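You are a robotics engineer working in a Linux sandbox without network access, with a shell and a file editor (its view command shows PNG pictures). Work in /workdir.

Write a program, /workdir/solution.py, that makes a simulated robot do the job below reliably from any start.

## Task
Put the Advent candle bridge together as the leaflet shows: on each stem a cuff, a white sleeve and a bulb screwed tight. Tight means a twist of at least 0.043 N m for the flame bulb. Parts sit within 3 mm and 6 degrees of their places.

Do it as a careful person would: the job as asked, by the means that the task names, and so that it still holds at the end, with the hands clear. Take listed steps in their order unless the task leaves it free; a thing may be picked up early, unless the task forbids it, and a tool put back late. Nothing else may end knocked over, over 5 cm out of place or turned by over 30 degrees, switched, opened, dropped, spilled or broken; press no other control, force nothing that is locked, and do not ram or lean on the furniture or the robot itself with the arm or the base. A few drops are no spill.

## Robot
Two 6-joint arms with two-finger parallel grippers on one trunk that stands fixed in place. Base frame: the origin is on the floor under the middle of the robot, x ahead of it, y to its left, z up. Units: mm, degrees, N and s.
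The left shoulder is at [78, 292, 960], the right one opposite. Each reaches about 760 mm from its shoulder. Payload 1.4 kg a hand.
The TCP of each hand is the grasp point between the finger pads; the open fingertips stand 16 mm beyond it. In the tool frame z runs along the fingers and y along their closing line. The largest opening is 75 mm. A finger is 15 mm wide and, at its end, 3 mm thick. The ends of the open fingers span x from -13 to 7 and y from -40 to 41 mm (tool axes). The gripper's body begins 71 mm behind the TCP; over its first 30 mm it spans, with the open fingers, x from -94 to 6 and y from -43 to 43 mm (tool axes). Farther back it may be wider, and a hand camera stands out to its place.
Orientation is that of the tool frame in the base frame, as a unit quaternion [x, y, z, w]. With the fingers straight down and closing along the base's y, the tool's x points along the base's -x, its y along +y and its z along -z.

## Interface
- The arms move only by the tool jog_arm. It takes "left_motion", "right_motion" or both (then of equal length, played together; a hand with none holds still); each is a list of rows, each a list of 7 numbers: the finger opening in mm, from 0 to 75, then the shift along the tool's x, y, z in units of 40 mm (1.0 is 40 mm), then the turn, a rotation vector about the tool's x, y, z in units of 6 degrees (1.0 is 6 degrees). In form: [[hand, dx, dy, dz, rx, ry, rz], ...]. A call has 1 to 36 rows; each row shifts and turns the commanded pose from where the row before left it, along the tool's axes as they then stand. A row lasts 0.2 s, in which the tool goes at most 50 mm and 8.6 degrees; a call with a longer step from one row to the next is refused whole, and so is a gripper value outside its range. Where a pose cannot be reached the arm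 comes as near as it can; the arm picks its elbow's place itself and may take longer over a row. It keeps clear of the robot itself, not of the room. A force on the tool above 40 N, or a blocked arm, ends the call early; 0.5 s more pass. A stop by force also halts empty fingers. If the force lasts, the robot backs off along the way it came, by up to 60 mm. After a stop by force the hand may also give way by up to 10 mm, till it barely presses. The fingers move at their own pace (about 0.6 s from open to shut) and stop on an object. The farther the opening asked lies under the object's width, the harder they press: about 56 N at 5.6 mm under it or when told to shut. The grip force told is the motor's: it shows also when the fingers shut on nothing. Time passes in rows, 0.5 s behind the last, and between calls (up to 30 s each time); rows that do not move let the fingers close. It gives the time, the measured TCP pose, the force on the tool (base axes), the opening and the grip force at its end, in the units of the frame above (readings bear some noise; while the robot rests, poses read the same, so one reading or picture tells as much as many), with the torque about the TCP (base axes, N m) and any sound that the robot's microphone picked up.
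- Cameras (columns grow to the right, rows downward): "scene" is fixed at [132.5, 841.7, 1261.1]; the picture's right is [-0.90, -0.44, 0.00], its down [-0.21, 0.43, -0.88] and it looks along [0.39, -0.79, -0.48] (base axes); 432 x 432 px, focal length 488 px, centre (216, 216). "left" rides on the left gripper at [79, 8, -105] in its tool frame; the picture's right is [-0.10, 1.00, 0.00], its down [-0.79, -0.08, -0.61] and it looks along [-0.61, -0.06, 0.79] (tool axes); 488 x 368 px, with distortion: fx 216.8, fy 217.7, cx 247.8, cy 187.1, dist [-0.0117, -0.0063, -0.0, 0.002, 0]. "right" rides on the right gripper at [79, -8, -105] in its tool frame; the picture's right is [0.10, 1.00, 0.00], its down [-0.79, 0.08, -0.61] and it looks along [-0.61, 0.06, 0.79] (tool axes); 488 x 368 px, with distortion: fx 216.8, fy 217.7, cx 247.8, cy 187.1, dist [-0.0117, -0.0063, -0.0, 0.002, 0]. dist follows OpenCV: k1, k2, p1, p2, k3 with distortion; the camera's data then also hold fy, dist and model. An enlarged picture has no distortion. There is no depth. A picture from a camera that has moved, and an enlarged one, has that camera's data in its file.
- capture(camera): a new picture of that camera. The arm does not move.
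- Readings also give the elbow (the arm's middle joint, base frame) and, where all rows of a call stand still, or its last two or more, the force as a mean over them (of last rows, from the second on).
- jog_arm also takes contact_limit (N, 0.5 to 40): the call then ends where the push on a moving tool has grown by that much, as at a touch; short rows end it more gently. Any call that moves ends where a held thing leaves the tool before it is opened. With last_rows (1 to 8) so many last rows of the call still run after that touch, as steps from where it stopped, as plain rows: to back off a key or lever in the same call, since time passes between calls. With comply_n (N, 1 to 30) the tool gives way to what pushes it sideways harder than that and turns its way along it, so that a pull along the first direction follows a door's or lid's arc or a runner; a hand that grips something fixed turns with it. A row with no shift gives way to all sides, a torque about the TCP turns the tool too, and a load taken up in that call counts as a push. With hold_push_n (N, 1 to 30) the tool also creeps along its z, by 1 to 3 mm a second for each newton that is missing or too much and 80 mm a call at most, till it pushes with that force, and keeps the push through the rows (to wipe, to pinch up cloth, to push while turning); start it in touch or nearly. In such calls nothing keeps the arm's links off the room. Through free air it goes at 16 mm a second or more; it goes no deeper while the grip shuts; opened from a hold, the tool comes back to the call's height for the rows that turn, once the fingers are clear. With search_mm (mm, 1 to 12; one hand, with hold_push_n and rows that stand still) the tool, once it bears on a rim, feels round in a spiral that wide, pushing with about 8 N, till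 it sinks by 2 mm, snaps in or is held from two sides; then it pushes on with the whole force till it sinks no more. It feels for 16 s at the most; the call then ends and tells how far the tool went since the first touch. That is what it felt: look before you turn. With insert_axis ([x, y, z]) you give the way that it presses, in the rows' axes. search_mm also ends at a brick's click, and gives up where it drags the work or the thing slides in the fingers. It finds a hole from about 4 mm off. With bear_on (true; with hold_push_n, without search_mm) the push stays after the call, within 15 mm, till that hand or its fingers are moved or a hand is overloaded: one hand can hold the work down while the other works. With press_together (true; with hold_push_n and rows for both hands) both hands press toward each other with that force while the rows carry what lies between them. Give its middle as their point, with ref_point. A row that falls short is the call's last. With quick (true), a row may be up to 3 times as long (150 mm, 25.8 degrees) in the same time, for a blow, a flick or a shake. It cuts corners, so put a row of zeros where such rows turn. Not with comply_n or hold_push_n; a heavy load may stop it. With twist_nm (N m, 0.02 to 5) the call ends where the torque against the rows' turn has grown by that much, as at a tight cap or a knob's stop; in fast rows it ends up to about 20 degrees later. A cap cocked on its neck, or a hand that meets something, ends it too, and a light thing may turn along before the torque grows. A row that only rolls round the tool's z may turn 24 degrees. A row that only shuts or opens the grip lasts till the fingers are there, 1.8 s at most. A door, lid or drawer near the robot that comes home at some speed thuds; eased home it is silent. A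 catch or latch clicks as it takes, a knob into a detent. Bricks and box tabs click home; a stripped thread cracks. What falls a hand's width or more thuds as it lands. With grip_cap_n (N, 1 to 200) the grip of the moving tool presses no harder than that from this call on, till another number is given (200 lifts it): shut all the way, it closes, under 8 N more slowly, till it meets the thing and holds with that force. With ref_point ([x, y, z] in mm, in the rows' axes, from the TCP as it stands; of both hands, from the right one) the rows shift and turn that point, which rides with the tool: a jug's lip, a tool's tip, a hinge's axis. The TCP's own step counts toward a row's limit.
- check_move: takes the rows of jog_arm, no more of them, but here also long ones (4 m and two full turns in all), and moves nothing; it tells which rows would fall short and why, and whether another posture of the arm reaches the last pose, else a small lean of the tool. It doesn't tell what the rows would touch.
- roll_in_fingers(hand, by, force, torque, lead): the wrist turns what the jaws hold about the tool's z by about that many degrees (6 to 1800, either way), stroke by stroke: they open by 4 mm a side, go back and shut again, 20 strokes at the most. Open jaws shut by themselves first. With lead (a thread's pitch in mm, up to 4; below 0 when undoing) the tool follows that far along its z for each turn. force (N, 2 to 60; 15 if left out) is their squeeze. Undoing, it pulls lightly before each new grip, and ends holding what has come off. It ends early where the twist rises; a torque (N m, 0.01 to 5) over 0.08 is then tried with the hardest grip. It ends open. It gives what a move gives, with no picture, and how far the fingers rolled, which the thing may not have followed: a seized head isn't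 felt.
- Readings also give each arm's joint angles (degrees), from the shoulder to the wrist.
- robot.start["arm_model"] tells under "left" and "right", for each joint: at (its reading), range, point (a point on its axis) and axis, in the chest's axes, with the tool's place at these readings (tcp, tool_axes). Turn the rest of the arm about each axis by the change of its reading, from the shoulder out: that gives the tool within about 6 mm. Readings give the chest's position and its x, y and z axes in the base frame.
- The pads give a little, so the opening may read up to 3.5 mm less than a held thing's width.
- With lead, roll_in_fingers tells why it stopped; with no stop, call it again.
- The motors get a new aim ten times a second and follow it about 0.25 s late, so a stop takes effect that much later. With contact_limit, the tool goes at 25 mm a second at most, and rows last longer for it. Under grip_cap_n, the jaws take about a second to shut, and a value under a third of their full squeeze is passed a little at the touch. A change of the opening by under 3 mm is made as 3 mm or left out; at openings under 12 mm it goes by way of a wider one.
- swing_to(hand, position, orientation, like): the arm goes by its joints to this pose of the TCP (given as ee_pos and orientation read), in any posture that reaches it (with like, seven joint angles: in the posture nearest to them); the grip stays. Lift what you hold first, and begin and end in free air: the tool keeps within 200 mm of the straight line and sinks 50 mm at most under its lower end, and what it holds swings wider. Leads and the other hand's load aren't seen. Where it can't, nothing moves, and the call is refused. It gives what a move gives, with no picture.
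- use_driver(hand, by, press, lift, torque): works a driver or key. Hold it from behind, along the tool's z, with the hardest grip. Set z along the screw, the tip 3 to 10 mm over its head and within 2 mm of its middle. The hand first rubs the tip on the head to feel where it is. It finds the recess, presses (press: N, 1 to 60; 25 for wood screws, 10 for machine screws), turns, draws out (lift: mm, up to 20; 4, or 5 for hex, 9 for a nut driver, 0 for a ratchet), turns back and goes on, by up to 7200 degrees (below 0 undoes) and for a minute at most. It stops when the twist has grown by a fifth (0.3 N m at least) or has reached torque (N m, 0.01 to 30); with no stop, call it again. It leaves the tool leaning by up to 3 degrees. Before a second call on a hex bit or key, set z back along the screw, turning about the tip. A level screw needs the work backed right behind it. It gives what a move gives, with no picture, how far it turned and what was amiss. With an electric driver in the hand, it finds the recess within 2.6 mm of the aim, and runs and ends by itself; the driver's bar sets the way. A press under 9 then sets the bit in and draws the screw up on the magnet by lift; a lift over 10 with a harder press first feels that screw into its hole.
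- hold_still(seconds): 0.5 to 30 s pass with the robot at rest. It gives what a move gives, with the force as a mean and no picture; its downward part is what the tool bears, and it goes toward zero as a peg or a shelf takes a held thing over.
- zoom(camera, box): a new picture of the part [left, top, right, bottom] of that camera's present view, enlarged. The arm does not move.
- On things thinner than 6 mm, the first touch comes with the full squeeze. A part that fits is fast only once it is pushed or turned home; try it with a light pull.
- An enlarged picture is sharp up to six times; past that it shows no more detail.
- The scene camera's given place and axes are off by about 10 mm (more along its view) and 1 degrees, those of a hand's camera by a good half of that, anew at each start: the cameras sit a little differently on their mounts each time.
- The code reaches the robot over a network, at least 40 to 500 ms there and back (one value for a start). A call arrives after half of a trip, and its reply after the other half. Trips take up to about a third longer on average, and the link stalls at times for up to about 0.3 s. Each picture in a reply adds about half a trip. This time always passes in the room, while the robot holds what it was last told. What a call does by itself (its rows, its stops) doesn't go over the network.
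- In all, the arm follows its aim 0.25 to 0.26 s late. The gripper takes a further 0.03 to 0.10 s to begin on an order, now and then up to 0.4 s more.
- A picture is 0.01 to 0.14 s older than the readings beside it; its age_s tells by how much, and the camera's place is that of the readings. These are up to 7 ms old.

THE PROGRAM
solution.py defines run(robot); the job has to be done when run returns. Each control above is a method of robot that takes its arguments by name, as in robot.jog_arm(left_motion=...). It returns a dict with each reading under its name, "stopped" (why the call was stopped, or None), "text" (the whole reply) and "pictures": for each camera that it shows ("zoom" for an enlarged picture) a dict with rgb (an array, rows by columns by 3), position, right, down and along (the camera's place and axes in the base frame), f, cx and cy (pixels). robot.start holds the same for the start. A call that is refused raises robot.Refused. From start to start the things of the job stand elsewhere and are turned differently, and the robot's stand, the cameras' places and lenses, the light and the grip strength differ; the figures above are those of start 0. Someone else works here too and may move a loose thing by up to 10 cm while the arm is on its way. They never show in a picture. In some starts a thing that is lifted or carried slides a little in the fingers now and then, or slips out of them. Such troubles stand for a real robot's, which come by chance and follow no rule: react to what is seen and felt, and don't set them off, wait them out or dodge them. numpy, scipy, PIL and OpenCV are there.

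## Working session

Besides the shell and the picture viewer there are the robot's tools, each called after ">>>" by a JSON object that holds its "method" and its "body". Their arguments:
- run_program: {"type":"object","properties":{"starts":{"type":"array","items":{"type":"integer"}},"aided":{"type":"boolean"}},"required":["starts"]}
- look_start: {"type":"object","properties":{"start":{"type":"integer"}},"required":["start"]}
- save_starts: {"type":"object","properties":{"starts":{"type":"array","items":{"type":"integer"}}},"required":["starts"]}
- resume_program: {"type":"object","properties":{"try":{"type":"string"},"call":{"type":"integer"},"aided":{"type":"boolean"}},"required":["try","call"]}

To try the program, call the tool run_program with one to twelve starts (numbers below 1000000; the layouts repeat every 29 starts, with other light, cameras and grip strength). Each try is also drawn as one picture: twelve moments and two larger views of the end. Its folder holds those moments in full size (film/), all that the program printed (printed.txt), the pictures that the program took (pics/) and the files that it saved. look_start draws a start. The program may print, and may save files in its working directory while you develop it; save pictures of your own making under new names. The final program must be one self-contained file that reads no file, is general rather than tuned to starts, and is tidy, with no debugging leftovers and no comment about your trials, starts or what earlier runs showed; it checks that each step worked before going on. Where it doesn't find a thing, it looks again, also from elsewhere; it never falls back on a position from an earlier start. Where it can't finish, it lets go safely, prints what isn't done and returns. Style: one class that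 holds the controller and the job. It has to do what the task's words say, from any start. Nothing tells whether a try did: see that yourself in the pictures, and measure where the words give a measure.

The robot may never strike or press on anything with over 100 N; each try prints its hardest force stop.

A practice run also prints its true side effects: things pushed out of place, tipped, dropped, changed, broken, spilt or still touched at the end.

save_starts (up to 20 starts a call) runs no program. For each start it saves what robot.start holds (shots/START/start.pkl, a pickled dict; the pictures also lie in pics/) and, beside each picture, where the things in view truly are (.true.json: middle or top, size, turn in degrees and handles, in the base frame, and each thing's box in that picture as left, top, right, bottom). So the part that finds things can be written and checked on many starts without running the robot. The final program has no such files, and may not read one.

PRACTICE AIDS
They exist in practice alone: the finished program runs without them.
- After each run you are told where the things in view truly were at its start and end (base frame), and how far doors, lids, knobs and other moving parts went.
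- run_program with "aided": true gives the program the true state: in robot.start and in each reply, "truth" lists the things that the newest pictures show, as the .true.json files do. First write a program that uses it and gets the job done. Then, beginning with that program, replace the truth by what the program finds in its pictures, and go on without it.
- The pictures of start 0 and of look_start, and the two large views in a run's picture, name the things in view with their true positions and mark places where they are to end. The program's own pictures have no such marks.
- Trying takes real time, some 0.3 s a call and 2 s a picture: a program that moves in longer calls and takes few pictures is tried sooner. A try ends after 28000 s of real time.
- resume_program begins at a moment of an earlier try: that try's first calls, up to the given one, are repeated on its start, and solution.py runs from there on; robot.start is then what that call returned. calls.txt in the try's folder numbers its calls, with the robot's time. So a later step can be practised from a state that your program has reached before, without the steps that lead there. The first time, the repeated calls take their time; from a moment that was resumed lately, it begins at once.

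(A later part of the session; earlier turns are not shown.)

View /workdir/tmp/a.png

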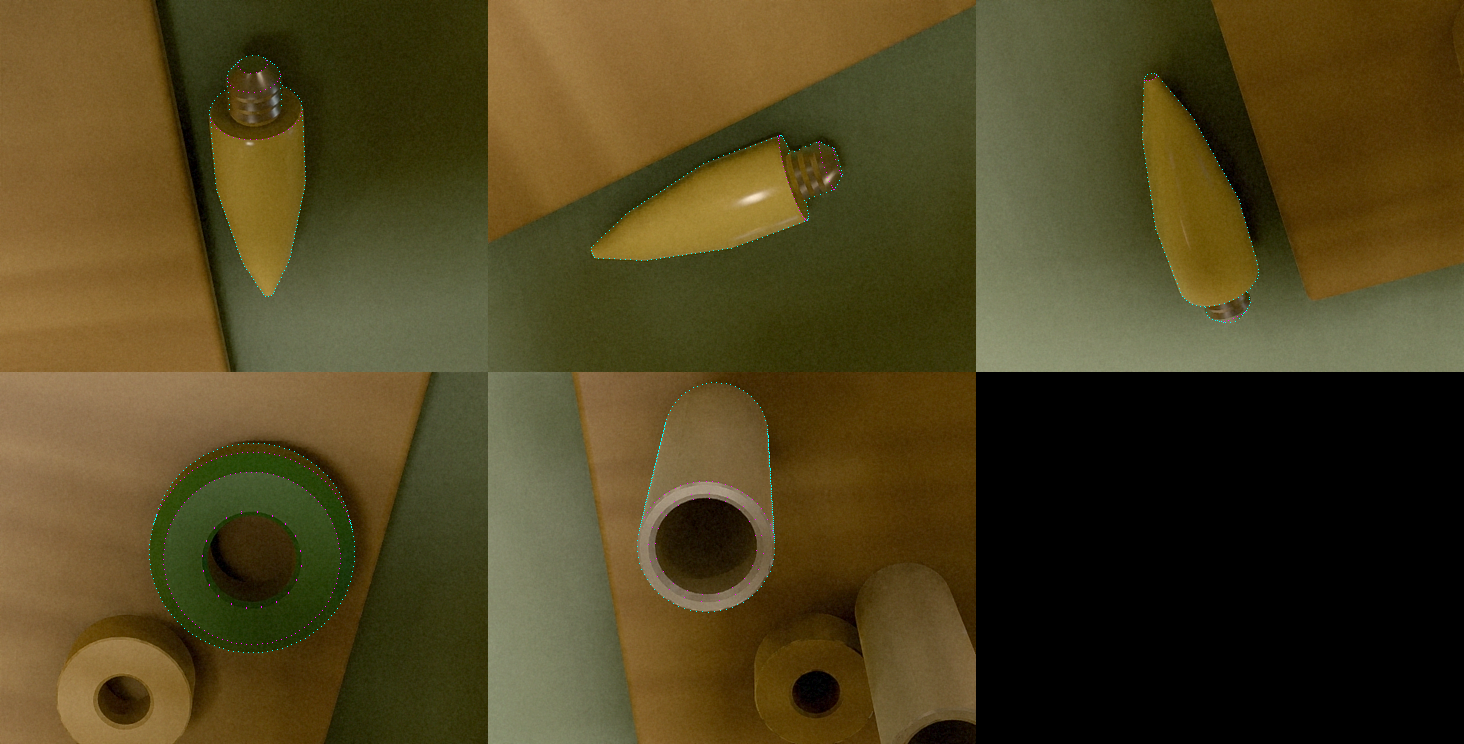

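```bash
cd /workdir && ls && cat dev/kin.py && cat dev/cal0.py
```

```text
dev
mont.py
pics
runs
shots
solution.py
start0
tmp
import numpy as np
from scipy.spatial.transform import Rotation as Rot
SIDE={'left':1.0,'right':-1.0}
R0=np.diag([-1.,1.,-1.])
LO=np.radians([-148,-88,2,-88,-88,-118.]);HI=np.radians([148,118,175,88,88,118.])
def rx(a):
    c,s=np.cos(a),np.sin(a);return np.array([[1,0,0],[0,c,-s],[0,s,c]])
def ry(a):
    c,s=np.cos(a),np.sin(a);return np.array([[c,0,s],[0,1,0],[-s,0,c]])
def rz(a):
    c,s=np.cos(a),np.sin(a);return np.array([[c,-s,0],[s,c,0],[0,0,1]])
def rv(v): return Rot.from_rotvec(v).as_matrix()
def lg(R): return Rot.from_matrix(R).as_rotvec()
def q_from_reading(h,j):
    s=SIDE[h];return np.radians([-s*j[0],j[1],j[3],j[4],s*(j[5]-90),s*j[6]])
def fk(h,q,chain=False):
    o=np.array([60,300*SIDE[h],960.]);R=rz(q[0]);P=[o];A=[np.array([0,0,1.])]
    p=o+R@[20,0,0];P.append(p);A.append(R[:,1]);R=R@ry(q[1])
    p=p+R@[0,0,264];P.append(p);A.append(R[:,1]);R=R@ry(q[2]-np.pi/2)
    p=p+R@[245,0,60];P.append(p);A.append(R[:,1]);R=R@ry(q[3]-np.pi/2)
    p=p+R@[0,0,-74];P.append(p);A.append(R[:,0]);R=R@rx(q[4]);P.append(p);A.append(R[:,2]);R=R@rz(q[5])@R0
    p=p+R@[44,0,166.3]
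    return (p,R,np.array(P),np.array(A)) if chain else (p,R)
def ik(h,p,R):
    d=p+R@[-44,0,-166.3]-[60,300*SIDE[h],960.]
    yaw=np.arctan2(d[1],d[0]);M=rz(-yaw)@R@R0
    b=-np.arcsin(np.clip(M[1,2],-1,1));a=np.arctan2(M[0,2],M[2,2]);c=np.arctan2(M[1,0],M[1,1])
    r=np.hypot(d[0],d[1])+74*np.sin(a)-20;z=d[2]+74*np.cos(a)
    L1,L2=264,np.hypot(245,60);ce=(r*r+z*z-L1*L1-L2*L2)/(2*L1*L2)
    if abs(ce)>1: return None
    e=np.arccos(ce);q2=np.arctan2(r,z)-np.arctan2(L2*np.sin(e),L1+L2*ce);q4=e+np.arctan2(60,245)
    return np.array([yaw,q2,q4,a-q2-q4+np.pi,b,c])
def ok(q,m=2):
    return q is not None and np.all(q>LO+np.radians(m)) and np.all(q<HI-np.radians(m)) and q[2]>np.radians(28)
def ori(az,tilt):
    return rz(np.radians(az))@ry(-np.radians(tilt))@R0
class Arm:
    def __init__(s,robot,h,log=None):
        s.r=robot;s.h=h;s.last=robot.start;s.sync();s.open=75 if s.last[h+'_opening']>70 else s.last[h+'_opening']
    def meas(s):
        return np.array(s.last[s.h+'_ee_pos']),Rot.from_quat(s.last[s.h+'_orientation']).as_matrix()
    def sync(s): s.p,s.R=s.meas()
    def play(s,poses,**kw):
        rows=[]
        for p,R in poses:
            rows.append([s.open,*(s.R.T@(p-s.p)/40),*(np.degrees(lg(s.R.T@R))/6)]);s.p,s.R=p,R
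        rows=[[float(x) for x in r] for r in rows]
        for i in range(0,len(rows),36):
            s.last=s.r.jog_arm(**{s.h+'_motion':rows[i:i+36]},**kw)
            if s.last['stopped']:
                print('STOP',s.last['stopped']);s.sync();break
        return s.last
    def line(s,p,R=None,step=30,still=0,**kw):
        R=s.R if R is None else R;p=np.array(p,float);w=lg(s.R.T@R)
        n=int(max(1,np.ceil(np.linalg.norm(p-s.p)/step),np.ceil(np.degrees(np.linalg.norm(w))/7)))
        return s.play([(s.p+(p-s.p)*k/n,s.R@rv(w*k/n)) for k in range(1,n+1)]+[(p,R)]*still,**kw)
    def joint(s,p,R,step=35,still=0,**kw):
        q0=ik(s.h,s.p,s.R);q1=ik(s.h,np.array(p,float),R);assert ok(q1,0),(p,q1)
        n=1
        while True:
            P=[fk(s.h,q0+(q1-q0)*k/n) for k in range(n+1)]
            if all(np.linalg.norm(a[0]-b[0])<step and np.degrees(np.linalg.norm(lg(a[1].T@b[1])))<8 for a,b in zip(P,P[1:])):break
            n+=1
        return s.play(P[1:]+P[-1:]*still,**kw)
    def grip(s,o,**kw):
        s.open=o;return s.play([(s.p,s.R)],**kw)
def campose(pic):
    R=np.c_[pic['right'],pic['down'],pic['along']];u,s,v=np.linalg.svd(R);return np.array(pic['position']),u@v
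def cam_now(a):
    p,R=a.meas();s=SIDE[a.h]
    Rc=np.c_[[-0.1*s,1,0],[-0.79,-0.08*s,-0.61],[-0.61,-0.06*s,0.79]]
    return p+R@[79,8*s,-105],R@Rc
def zoom_at(robot,a,X,half):
    p,R=cam_now(a);c=R.T@(np.array(X,float)-p);u=216.8*c[0]/c[2]+247.8;v=217.7*c[1]/c[2]+187.1
    u=np.clip(u,half,488-half);v=np.clip(v,half*.754,368-half*.754)
    return robot.zoom(camera=a.h,box=[int(u-half),int(v-half*.754),int(u+half),int(v+half*.754)])
def zoom_scene(robot,X,half):
    pic=robot.start['pictures']['scene'];p,R=campose(pic);c=R.T@(np.array(X,float)-p);u=pic['f']*c[0]/c[2]+216;v=pic['f']*c[1]/c[2]+216
    u=np.clip(u,half,432-half);v=np.clip(v,half,432-half)
    return robot.zoom(camera='scene',box=[int(u-half),int(v-half),int(u+half),int(v+half)])
def thing(r,name):
    return [(t['centre'],t['yaw'],t['tilt']) for t in r['truth'] if name in t['name']]
import sys;sys.path.insert(0,'/workdir/dev')
from vis0 import *
from an2 import *
def gravity(h,q):
    p,R,P,A=fk(h,q,True);g=np.array([0,0,-9.81e-3])
    ms=[(1,(P[1]+P[2])/2,1.47),(2,(P[2]+P[3])/2,1.0),(3,P[4],.47),(4,p+R@[-44,0,-135],.4),(5,p+R@[-35,0,-85],.6)]
    return np.array([sum(np.cross(c-P[j],m*g)@A[j] for k,c,m in ms if k>=j) for j in range(6)])
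CAL={'left':np.array([0.02,-0.56,0.34,1.32,-0.36,-1.6,-4.71,3.78,3.12,0.03,0.31,-0.06,0,0.05,0.03,0.15,0.55,-0.01,0,-0.06,0.04,0.14,0.11,0.13,8.08,-0.56,-2.72,0.11,-0.49]),
'right':np.array([0.69,0.02,-0.97,4.52,-2.67,-3.1,-3.61,0.14,2.6,0.21,0.07,0.06,0,0.04,0.2,0.23,1.55,0.01,0,0,-0.1,0.12,-0.01,0.21,17.76,1.28,-2.6,0.04,-0.71])}
CM={'left':(np.array([78.78,7.18,-105.02]),np.array([[-0.096,-0.787,-0.6095],[0.9954,-0.0762,-0.0584],[-0.0005,-0.6123,0.7907]])),'right':(np.array([78.62,-8.42,-103.5]),np.array([[0.0989,-0.7868,-0.6092],[0.9951,0.078,0.0607],[-0.0002,-0.6122,0.7907]]))}
def true_tool(h,read):
    x=CAL[h];q=q_from_reading(h,read[h+'_joint angles']);g=gravity(h,q);p,R=fk(h,q+np.radians(x[:6]+x[12:18]*g+x[18:24]*np.tanh(g/.05)))
    o=np.array([60,300*SIDE[h],960]);Q=rv(np.radians(np.r_[x[27:29],0]));return o+Q@(p-o)+x[24:27],Q@R
def true_cam(h,read):
    p,R=true_tool(h,read);x=CAL[h];return p+R@(CM[h][0]+x[6:9]),R@rv(np.radians(x[9:12]))@CM[h][1]
```

```bash
cd /workdir && cat dev/vis0.py && cat dev/an2.py && cat dev/ex4.py
```

```text
import numpy as np, cv2
from scipy.ndimage import gaussian_filter1d
from kin import *
def unit(v): return v/np.linalg.norm(v,axis=-1,keepdims=True)
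def project(pic,C):
    x=C[:,0]/C[:,2];y=C[:,1]/C[:,2]
    if 'dist' in pic:
        k1,k2,p1,p2,k3=pic['dist'];r2=np.minimum(x*x+y*y,3);g=1+k1*r2+k2*r2*r2
        x,y=x*g+2*p1*x*y+p2*(r2+2*x*x),y*g+p1*(r2+2*y*y)+2*p2*x*y
    return np.c_[pic['f']*x+pic['cx']-.5,pic.get('fy',pic['f'])*y+pic['cy']-.5]
def block(size,at,rnd=0.): return dict(half=np.array(size,float)/2,at=np.array(at,float),rnd=rnd)
def lathe(prof,at=(0,0,0),holes=()): return dict(prof=np.array(prof,float),at=np.array(at,float),holes=holes)
def contour(s,eye,step=3.,counts=None):
    """points, tangents, outward normals, silhouette flag, keep flag (fixed count so shapes can be varied)"""
    e=eye-s['at'];X=[];T=[];N=[];S=[];K=[]
    if 'half' in s:
        h=s['half'];r=s['rnd']
        for k in range(3):
            i,j=(k+1)%3,(k+2)%3;n=max(2,int(round(2*s.get('h0',h)[k]/step)));t=((np.arange(n)+.5)/n*2-1)*(h[k]-r-.5)
            for a in(-1,1):
                for b in(-1,1):
                    fi,fj=a*e[i]>h[i],b*e[j]>h[j]
                    c=np.zeros(3);c[i]=a*(h[i]-r);c[j]=b*(h[j]-r);m=np.zeros(3);m[i]=a;m[j]=b
                    if fi!=fj:
                        v=c-e;w=np.zeros(3);w[i]=-v[j];w[j]=v[i];m=w*np.sign(w@m)
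                    m=unit(m);P=np.tile(c+r*m,(n,1));P[:,k]=t
                    X.append(P);T.append(np.tile(np.eye(3)[k],(n,1)));N.append(np.tile(m,(n,1)));S.append(np.full(n,fi!=fj));K.append(np.full(n,fi or fj))
    else:
        pr=s['prof'];p0=s.get('p0',pr);full=np.vstack([[0,pr[0,1]],pr,[0,pr[-1,1]]]);d=np.diff(full,axis=0);fn=unit(np.c_[d[:,1],-d[:,0]])
        for i,(r,z) in enumerate(pr):
            n=max(12,int(2*np.pi*p0[i,0]/step));t=(np.arange(n)+.5)*2*np.pi/n;u=np.c_[np.cos(t),np.sin(t),0*t];P=u*r+[0,0,z]
            na,nb=[u*fn[k,0]+[0,0,fn[k,1]] for k in(i,i+1)];fa,fb=((e-P)*na).sum(1)>0,((e-P)*nb).sum(1)>0
            X.append(P);T.append(np.c_[-u[:,1],u[:,0],0*t]);N.append(unit(na+nb));S.append(fa!=fb);K.append((fa!=fb)|(fa&(fn[i]@fn[i+1]<.8)))
        rho,phi=np.hypot(e[0],e[1]),np.arctan2(e[1],e[0])
        for i in range(len(pr)-1):
            nr,nz=fn[i+1];c=(pr[i]@fn[i+1]-nz*e[2])/(nr*rho+1e-9);n=max(1,int(np.linalg.norm(p0[i+1]-p0[i])/step));w=((np.arange(n)+.5)/n)[:,None];q=pr[i]*(1-w)+pr[i+1]*w
            for sg in(-1,1):
                t=phi+sg*np.arccos(np.clip(c,-1,1));u=np.array([np.cos(t),np.sin(t),0])
                X.append(q[:,:1]*u+q[:,1:]*[0,0,1]);T.append(np.tile(unit(u*d[i+1,0]+[0,0,d[i+1,1]]),(n,1)));N.append(np.tile(u*nr+[0,0,nz],(n,1)));S.append(np.ones(n,bool));K.append(np.full(n,abs(c)<1))
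        for r,z,sg in s['holes']:
            n=20;t=(np.arange(n)+.5)*2*np.pi/n;u=np.c_[np.cos(t),np.sin(t),0*t]
            X.append(u*r+[0,0,z]);T.append(np.c_[-u[:,1],u[:,0],0*t]);N.append(-u);S.append(np.zeros(n,bool));K.append(np.full(n,sg*(e[2]-z)>0))
    return np.vstack(X)+s['at'],np.vstack(T),np.vstack(N),np.concatenate(S),np.concatenate(K)
def planes(s):
    if 'pl' not in s:
        if 'half' in s: n=np.vstack([np.eye(3),-np.eye(3)]);d=np.tile(s['half'],2)
        else:
            pr=s['prof'];g=np.diff(pr,axis=0);fn=unit(np.c_[g[:,1],-g[:,0]]);t=np.arange(16)*np.pi/8
            n=np.vstack([np.c_[a*np.cos(t),a*np.sin(t),b+0*t] for a,b in fn]+[[[0,0,-1],[0,0,1]]]);d=np.r_[np.repeat((fn*pr[:-1]).sum(1),16),-pr[0,1],pr[-1,1]]
        s['pl']=(n,d+n@s['at'])
    return s['pl']
def hidden(s,eye,X,grow=0.):
    n,d=planes(s);a=n@eye-d-grow;b=(X-eye)@n.T
    with np.errstate(divide='ignore',invalid='ignore'): t=-a/b
    lo=np.where(b<0,t,0).max(1);hi=np.where(b>=0,t,1).min(1)
    return np.maximum(lo,0)<np.minimum(hi,1)
def outline(bodies,pc,Rc,pic,step=3.,mask=None):
    """bodies: list of (solids,p,R) in the world; returns list per body of index arrays of visible samples"""
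    out=[]
    for bi,(sol,p,R) in enumerate(bodies):
        eye=R.T@(pc-p);parts=[contour(s,eye,step) for s in sol];own=np.concatenate([np.full(len(c[0]),i) for i,c in enumerate(parts)])
        X,T,N,S,K=[np.concatenate([c[k] for c in parts]) for k in range(5)]
        X=X@R.T+p;T=T@R.T;N=N@R.T;C=(X-pc)@Rc;K=K&(C[:,2]>10)&(np.hypot(C[:,0],C[:,1])<1.7*C[:,2]);C[~K]=[0,0,1];uv=project(pic,C);h,w=pic['rgb'].shape[:2]
        K&=(uv[:,0]>3)&(uv[:,0]<w-4)&(uv[:,1]>3)&(uv[:,1]<h-4)
        if mask is not None:
            i=np.flatnonzero(K);K[i]=~mask[uv[i,1].astype(int),uv[i,0].astype(int)]
        for bj,(s2,p2,R2) in enumerate(bodies):
            for si,s in enumerate(s2):
                i=np.flatnonzero(K&((own!=si)|(bi!=bj)))
                if len(i): K[i]=~hidden(s,R2.T@(pc-p2),(X[i]+.15*N[i]-p2)@R2,-.05)
        i=np.flatnonzero(K);uv=uv[i];t=unit(project(pic,(X[i]+.1*T[i]-pc)@Rc)-uv);n=np.c_[-t[:,1],t[:,0]];n*=np.where(((project(pic,(X[i]+.1*N[i]-pc)@Rc)-uv)*n).sum(1)<0,-1,1)[:,None]
        out.append(dict(i=i,X=X[i],uv=uv,n=n,sil=S[i],own=own[i]))
    return out
def prep(pic):
    if 'img' not in pic: pic['img']=pic['rgb'].astype(np.float32)
    return pic['img']
def profiles(img,uv,n,reach):
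    s=np.arange(-reach-2,reach+2.01,.5);t=np.c_[-n[:,1],n[:,0]];acc=0
    for o in(-1,0,1):
        P=(uv[:,None]+s[None,:,None]*n[:,None]+o*t[:,None]).astype(np.float32)
        acc=acc+cv2.remap(img,P[...,0],P[...,1],cv2.INTER_LINEAR,borderMode=cv2.BORDER_REPLICATE)
    return s,acc/3
def edges(img,uv,n,reach,k=3):
    s,P=profiles(img,uv,n,reach);G=np.linalg.norm(gaussian_filter1d(P,1.6,axis=1,order=1,mode='nearest'),axis=2)*2
    a,b,c=G[:,3:-5],G[:,4:-4],G[:,5:-3];pk=np.where((b>a)&(b>=c),b,0);j=np.argsort(-pk,axis=1)[:,:k];r=np.arange(len(uv))[:,None]
    a,b,c,m=a[r,j],b[r,j],c[r,j],pk[r,j]
    return s[4:-4][j]+np.clip(.25*(a-c)/np.minimum(a-2*b+c,-1e-6),-.5,.5),m
def draw(pic,outs,scale=2,name=None):
    a=cv2.resize((255*(pic['rgb']/255.)**.8).astype(np.uint8),None,fx=scale,fy=scale,interpolation=cv2.INTER_CUBIC)
    for o in outs:
        for u,s in zip(o['uv'],o['sil']):
            cv2.circle(a,tuple(np.round((u+.5)*scale-.5).astype(int).tolist()),0 if scale<2 else 1,(0,255,255) if s else(255,0,255),-1)
    if name: cv2.imwrite(name,a[...,::-1])
    return a
def base_shape(W=30,h0=15,h1=35,h2=55,h3=75,L1=150,L2=90,L3=30,L0=162,W0=40,top=155,rs=7.2,rk=7.3,hk=11,rnd=1.5,sp=62,rh=5.2):
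    S=[block((2*L0,2*W0,h0),(0,0,h0/2),rnd),block((2*L1,2*W,h1-h0),(0,0,(h0+h1)/2),rnd),block((2*L2,2*W,h2-h1),(0,0,(h1+h2)/2),rnd),block((2*L3,2*W,h3-h2),(0,0,(h2+h3)/2),rnd)]
    for s,h in zip(S,[(162,40,7),(150,30,10),(90,30,10),(30,30,10)]): s['h0']=np.array(h)
    for k in range(-2,3):
        z=(h3,h2,h1)[abs(k)];t=top-(h3-z)
        S.append(lathe([(rs,z),(rs,t-hk)],(sp*k,0,0)));S[-1]['p0']=np.array([(7,0),(7,69.)])
        S.append(lathe([(rk,t-hk),(rk,t)],(sp*k,0,0),[(rh,t,1)]));S[-1]['p0']=np.array([(7,0),(7,11.)])
    return S
def finger_mask(pic,grow=3):
    g=cv2.GaussianBlur(pic['rgb'].max(2),(0,0),1)<45
    g=cv2.morphologyEx(g.astype(np.uint8),cv2.MORPH_OPEN,np.ones((5,5),np.uint8))
    n,l=cv2.connectedComponents(g);ids=np.unique(l[-3,150:330]);m=np.isin(l,ids[ids>0])
    return cv2.dilate(m.astype(np.uint8),np.ones((2*grow+1,)*2,np.uint8))>0
def fit_cam(pic,bodies,pc,Rc,mask=None,sched=(10,6,4,2.5,2,2),step=3.,prior=(15,5)):
    img=prep(pic);p0,R0_=pc.copy(),Rc.copy()
    for reach in sched:
        o=outline(bodies,pc,Rc,pic,step,mask);X,uv,n,sil=[np.concatenate([b[k] for b in o]) for k in('X','uv','n','sil')]
        if len(X)<20: return pc,Rc,o,0,0,None
        d,m=edges(img,uv,n,reach);J=[]
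        for k in range(6):
            x=np.zeros(6);x[k]=.01;J.append(((project(pic,(X-pc-x[:3])@(rv(np.radians(x[3:]))@Rc))-uv)*n).sum(1)/.01)
        J=np.array(J).T;x=np.zeros(6);x0=np.r_[pc-p0,np.degrees(lg(Rc@R0_.T))];Pm=np.diag(np.repeat(1/np.array(prior,float)**2,3))
        for sg in np.array([.6,.45,.3,.25])*reach:
            r=d-(J@x)[:,None];w=m/(m+12)*np.exp(-.5*(r/sg)**2);w=w/(w.sum(1,keepdims=True)+.15)*np.where(sil,1,.5)[:,None]
            W=w.sum(1)/sg**2;H=J.T@(J*W[:,None])*.2;x=np.linalg.solve(H+Pm,J.T@((w*d).sum(1)/sg**2)*.2-Pm@x0)
        pc=pc+x[:3];Rc=rv(np.radians(x[3:]))@Rc
    return pc,Rc,outline(bodies,pc,Rc,pic,step,mask),float(np.mean(((abs(r)<.8)&(m>5)).any(1)[sil])),int(sil.sum()),H
def coarse(pic,bodies,pc,Rc,mask=None,span=30):
    img=cv2.GaussianBlur(prep(pic),(0,0),1.5);gx=cv2.Sobel(img,cv2.CV_32F,1,0)/8;gy=cv2.Sobel(img,cv2.CV_32F,0,1)/8
    o=outline(bodies,pc,Rc,pic,4,mask);X,uv,n,sil=[np.concatenate([b[k] for b in o]) for k in('X','uv','n','sil')]
    X,n=X[sil],n[sil];k=np.random.default_rng(0).permutation(len(X))[:250];X,n=X[k],n[k];h,w=img.shape[:2];best=(-1,None)
    a=np.degrees(span/217);g=np.arange(-a,a,.5*217/pic['f'])
    if len(X)<20: return Rc
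    for c in(-4,-2,0,2,4):
        Rs=Rot.from_rotvec(np.radians([(u,v,c) for u in g for v in g])).as_matrix();C=np.einsum('nj,kji->kni',(X-pc)@Rc,Rs)
        U=np.round(project(pic,C.reshape(-1,3))).astype(int);u,v=U[:,0].clip(0,w-1).reshape(len(Rs),-1),U[:,1].clip(0,h-1).reshape(len(Rs),-1)
        G=np.linalg.norm(gx[v,u]*n[None,:,:1]+gy[v,u]*n[None,:,1:],axis=2);T=np.linalg.norm(gy[v,u]*n[None,:,:1]-gx[v,u]*n[None,:,1:],axis=2)
        sc=(np.maximum(G-T,0)/(G+6)).mean(1);j=sc.argmax()
        if sc[j]>best[0]: best=(sc[j],Rc@Rs[j])
    return best[1]
import sys;sys.path.insert(0,'/workdir/dev')
from vis0 import *
import pickle
from scipy.optimize import least_squares
np.set_printoptions(precision=2,suppress=True,linewidth=200)
par={'W': 29.47, 'h0': 12.5, 'h1': 30.1, 'h2': 50.1, 'h3': 70.1, 'L1': 154.58, 'L2': 92.63, 'L3': 30.56, 'rs': 7.83, 'rk': 7.74, 'hk': 11.35, 'rnd': 0.47, 'L0': 161.4, 'W0': 39.45, 'rh': 5.27}
def board(ys):
    S=[block((279.4,209.4,8),(0,0,4),.4)]
    for y in ys: S+=[lathe([(14,8),(14,22)],(-5,y,0),[(5.7,22,1)]),lathe([(7.5,8),(7.5,24)],(90,y,0))]
    return S
cuff=[lathe([(17,-7),(20,-4),(20,4),(17,7)],holes=[(8.5,7,1)])];sleeve=[lathe([(11,-35),(11,35)],holes=[(8.7,35,1)])]
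def scene(D,x):
    B=[(base_shape(**par),np.array([470,3,740.]),rz(np.radians(171+x[6])))]
    B+=[(board([-62,0,62]),np.array([x[0],x[1],740]),rz(np.radians(x[2]))),(board([-37,37]),np.array([x[3],x[4],740]),rz(np.radians(x[5])))]
    return B+[(cuff if 'cuff' in t['name'] else sleeve,np.array(t['centre']),np.eye(3)) for t in D[0]['truth'] if t['tilt']==0 and 'base' not in t['name']]
if __name__=='__main__':
    run=sys.argv[1];D=pickle.load(open(run+'/data.pkl','rb'));x=np.array([470,360,0,508,-265,-1,0.])
    cams=[None]*len(D)
    for it in range(3):
        B=scene(D,x);out=[];rows=[]
        for j,d in enumerate(D):
            pic=d['pic'];mask=finger_mask(pic)
            if it==0: pc,Rc=campose(pic);Rc=coarse(pic,B,pc,Rc,mask,24)
            else: pc,Rc=cams[j]
            pc,Rc,o,q,n,H=fit_cam(pic,B,pc,Rc,mask,(8,6,4,3,2) if it==0 else (3,2),4.,prior=(15,5) if it==0 else (100,50));cams[j]=(pc,Rc);out.append((pc,Rc,q,n,H))
            if q>.6:
                r=[]
                for bi in range(len(B)):
                    b=o[bi]
                    if len(b['X'])==0: continue
                    dd,m=edges(prep(pic),b['uv'],b['n'],3,1);k=(m[:,0]>6)&(b['X'][:,2]>743)&b['sil'];X=b['X'][k];r.append((bi,X,(b['uv']+b['n']*dd)[k],b['n'][k]))
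                rows.append((j,r))
        A=np.eye(7)*1e-3;g=np.zeros(7)
        for j,r in rows:
            def f(y):
                pc,Rc=cams[j];p=pc+y[7:10];R=rv(np.radians(y[10:]))@Rc;e=[]
                for bi,X,u,n in r:
                    if bi<3:
                        t=[[0,0,y[6]],y[:3],y[3:6]][bi];X=(X-B[bi][1])@rz(np.radians(t[2])).T+B[bi][1]+[t[0],t[1],0]
                    e.append(((project(D[j]['pic'],(X-p)@R)-u)*n).sum(1))
                return np.concatenate(e)
            e=f(np.zeros(13));J=np.array([(f(np.eye(13)[k]*.01)-e)/.01 for k in range(13)]).T;w=1/(1+(e/.7)**2);H=J.T@(J*w[:,None]);b=J.T@(w*e);K=H[:7,7:]@np.linalg.inv(H[7:,7:]);A+=H[:7,:7]-K@H[7:,:7];g+=b[:7]-K@b[7:]
        x-=np.linalg.solve(A,g);print(x,np.round([o[2] for o in out],2))
    pickle.dump(out,open(run+'/cams.pkl','wb'))
import pickle
def run(robot):
    L=Arm(robot,'left');Rr=Arm(robot,'right');data=[];rng=np.random.default_rng(2)
    def keep(r,tag,a):
        data.append(dict(tag=tag,h=a.h,pic=list(r['pictures'].values())[0],read={k:v for k,v in a.last.items() if k not in('pictures','text','truth')},truth=r['truth']))
    for a in (L,Rr):
        for o in (75,50,25,0):
            a.grip(o);a.line(a.p,still=2)
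            keep(robot.zoom(camera=a.h,box=[160,110,330,238]),'fingers',a)
    L.grip(75)
    P=np.array([400,130,960.])
    def look(X,dist):
        best=None
        for i in range(3000):
            p=np.array([rng.uniform(230,450),rng.uniform(-250,50),rng.uniform(980,1150)])
            R=rz(np.radians(rng.uniform(20,140)))@ry(-np.radians(rng.uniform(-15,35)))@rx(np.radians(rng.uniform(-20,20)))@R0
            if not ok(ik('right',p,R),5):continue
            c=p+R@[79,-8,-105];d=R.T@(X-c);n=np.linalg.norm(d)
            cost=abs(n-dist)/30+np.degrees(np.arccos(d@[-0.2,0,0.98]/n))/4+((X-c)[2]/n+0.8)*10
            if best is None or cost<best[0]:best=(cost,p,R)
        return best
    c,p,R=look(P+[-30,40,30],330);print(c,p)
    Rr.joint(p,R,still=2);n=0
    while n<22:
        R=rz(np.radians(rng.uniform(-110,10)))@ry(-np.radians(rng.uniform(10,85)))@rz(np.radians(rng.uniform(-130,130)))@R0
        p=P+rng.uniform(-10,10,3)
        if not ok(ik('left',p,R),5):continue
        q0=ik('left',L.p,L.R);q1=ik('left',p,R);bad=False
        for t in np.linspace(0,1,20):
            a,b=fk('left',q0+(q1-q0)*t);X=a+np.array([[0,0,16],[79,0,-105],[-94,40,-71],[-94,-40,-71]])@b.T
            bad|=bool(np.any((X[:,2]<915)&(X[:,1]<90)) or X[:,2].min()<860)
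        if bad:continue
        L.joint(p,R,still=2);Rr.last=L.last;n+=1
        keep(robot.capture(camera='left'),'self',L)
        keep(zoom_at(robot,Rr,p+R@[-10,0,-80],130),'far',Rr)
        keep(zoom_at(robot,Rr,p+R@[-10,0,-20],55),'near',Rr)
    keep(robot.capture(camera='right'),'self',Rr)
    Rr.joint([275,-446,980],ori(0,0))
    L.joint([330,300,960],ori(0,0))
    for X,az,t in (([509,478,748],0,20),([509,478,748],70,10),([579,240,747],-10,20),([430,439,755],20,-10),([407,284,818],0,-10)):
        X=np.array(X,float);R=ori(az,t);p=X+R@[25,0,-60];p[2]=max(p[2],860)
        if not ok(ik('left',p,R)):print('no',X);continue
        L.line(L.p*[1,1,0]+[0,0,900]);L.joint(p*[1,1,0]+[0,0,900] if ok(ik('left',p*[1,1,0]+[0,0,900],R)) else p,R);L.line(p,still=2)
        keep(robot.capture(camera='left'),'self',L);keep(zoom_at(robot,L,X,45),'part',L)
    pickle.dump(data,open('data.pkl','wb'))
```

View /workdir/start0/pics/000_scene.png

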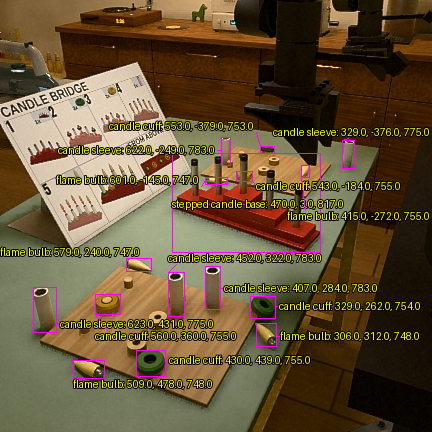

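```bash
cd /workdir && ls start0/pics shots/0 shots/0/pics; python3 -c "
import json
d=json.load(open('shots/0/pics/000_scene.true.json'))
print(json.dumps(d)[:3000])
"; ls tmp | head -80; ls runs
```

```text
shots/0:
pics
start.pkl

shots/0/pics:
000_left.json
000_left.png
000_left.true.json
000_right.json
000_right.png
000_right.true.json
000_scene.json
000_scene.png
000_scene.true.json

start0/pics:
000_left.json
000_left.png
000_right.json
000_right.png
000_scene.json
000_scene.png
{"time_s": 0.0, "things": [{"name": "stepped candle base", "centre": [470.0, 3.0, 817.0], "size": [324.0, 80.0, 155.0], "yaw": 171.0, "tilt": 0, "foot_top_z": [740.0, 895.0], "box": [172, 153, 320, 252]}, {"name": "candle cuff", "centre": [430.0, 439.0, 755.0], "size": [40.0, 40.0, 14.0], "yaw": 78.0, "tilt": 0, "foot_top_z": [748.0, 762.0], "box": [136, 350, 165, 376]}, {"name": "candle sleeve", "centre": [623.0, 431.0, 775.0], "size": [22.0, 22.0, 70.0], "yaw": 33.0, "tilt": 0, "foot_top_z": [740.0, 810.0], "box": [33, 287, 56, 332]}, {"name": "candle cuff", "centre": [560.0, 360.0, 755.0], "size": [40.0, 40.0, 14.0], "yaw": 99.0, "tilt": 0, "foot_top_z": [748.0, 762.0], "box": [95, 294, 120, 314]}, {"name": "candle sleeve", "centre": [407.0, 284.0, 783.0], "size": [22.0, 22.0, 70.0], "yaw": -78.0, "tilt": 0, "foot_top_z": [748.0, 818.0], "box": [205, 266, 220, 309]}, {"name": "candle cuff", "centre": [329.0, 262.0, 754.0], "size": [40.0, 40.0, 14.0], "yaw": 114.0, "tilt": 25, "foot_top_z": [738.0, 769.0], "box": [250, 296, 275, 318]}, {"name": "candle sleeve", "centre": [452.0, 322.0, 783.0], "size": [22.0, 22.0, 70.0], "yaw": -46.0, "tilt": 0, "foot_top_z": [748.0, 818.0], "box": [168, 272, 184, 316]}, {"name": "candle cuff", "centre": [543.0, -184.0, 755.0], "size": [40.0, 40.0, 14.0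], "yaw": -106.0, "tilt": 0, "foot_top_z": [748.0, 762.0], "box": [236, 171, 252, 181]}, {"name": "candle sleeve", "centre": [329.0, -376.0, 775.0], "size": [22.0, 22.0, 70.0], "yaw": -4.0, "tilt": 0, "foot_top_z": [740.0, 810.0], "box": [342, 140, 354, 168]}, {"name": "candle cuff", "centre": [553.0, -379.0, 753.0], "size": [40.0, 40.0, 14.0], "yaw": 7.0, "tilt": 21, "foot_top_z": [738.0, 767.0], "box": [260, 146, 274, 153]}, {"name": "candle sleeve", "centre": [622.0, -249.0, 783.0], "size": [22.0, 22.0, 70.0], "yaw": 76.0, "tilt": 0, "foot_top_z": [748.0, 818.0], "box": [221, 137, 230, 165]}, {"name": "flame bulb", "centre": [509.0, 478.0, 748.0], "size": [17.0, 17.0, 53.0], "yaw": 80.0, "tilt": 92, "foot_top_z": [736.0, 760.0], "box": [73, 360, 104, 378]}, {"name": "flame bulb", "centre": [579.0, 240.0, 747.0], "size": [17.0, 17.0, 53.0], "yaw": 93.0, "tilt": 96, "foot_top_z": [732.0, 761.0], "box": [126, 258, 151, 271]}, {"name": "flame bulb", "centre": [306.0, 312.0, 748.0], "size": [17.0, 17.0, 53.0], "yaw": -129.0, "tilt": 92, "foot_top_z": [736.0, 760.0], "box": [256, 323, 276, 346]}, {"name": "flame bulb", "centre": [601.0, -145.0, 747.0], "size": [17.0, 17.0, 53.0], "yaw": 126.0, "tilt": 96, "foot_top_z": [732.0, 761.0], "box": [205, 177, 227, 184]}, {"name": "flame bulb", "centre": [415.0, -272.0, 755.0], "size": [17.0, 17.0, 53.0], "yaw": 8.0, "tilt": 96, "foot_top_z": [740.0, 769.0], "box": [301, 165, 309, 177]}]}
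a.png
b.png
f.py
o1
o2
002_start1
004_start0
005_start0
005_start29
006_start0
007_start0
```

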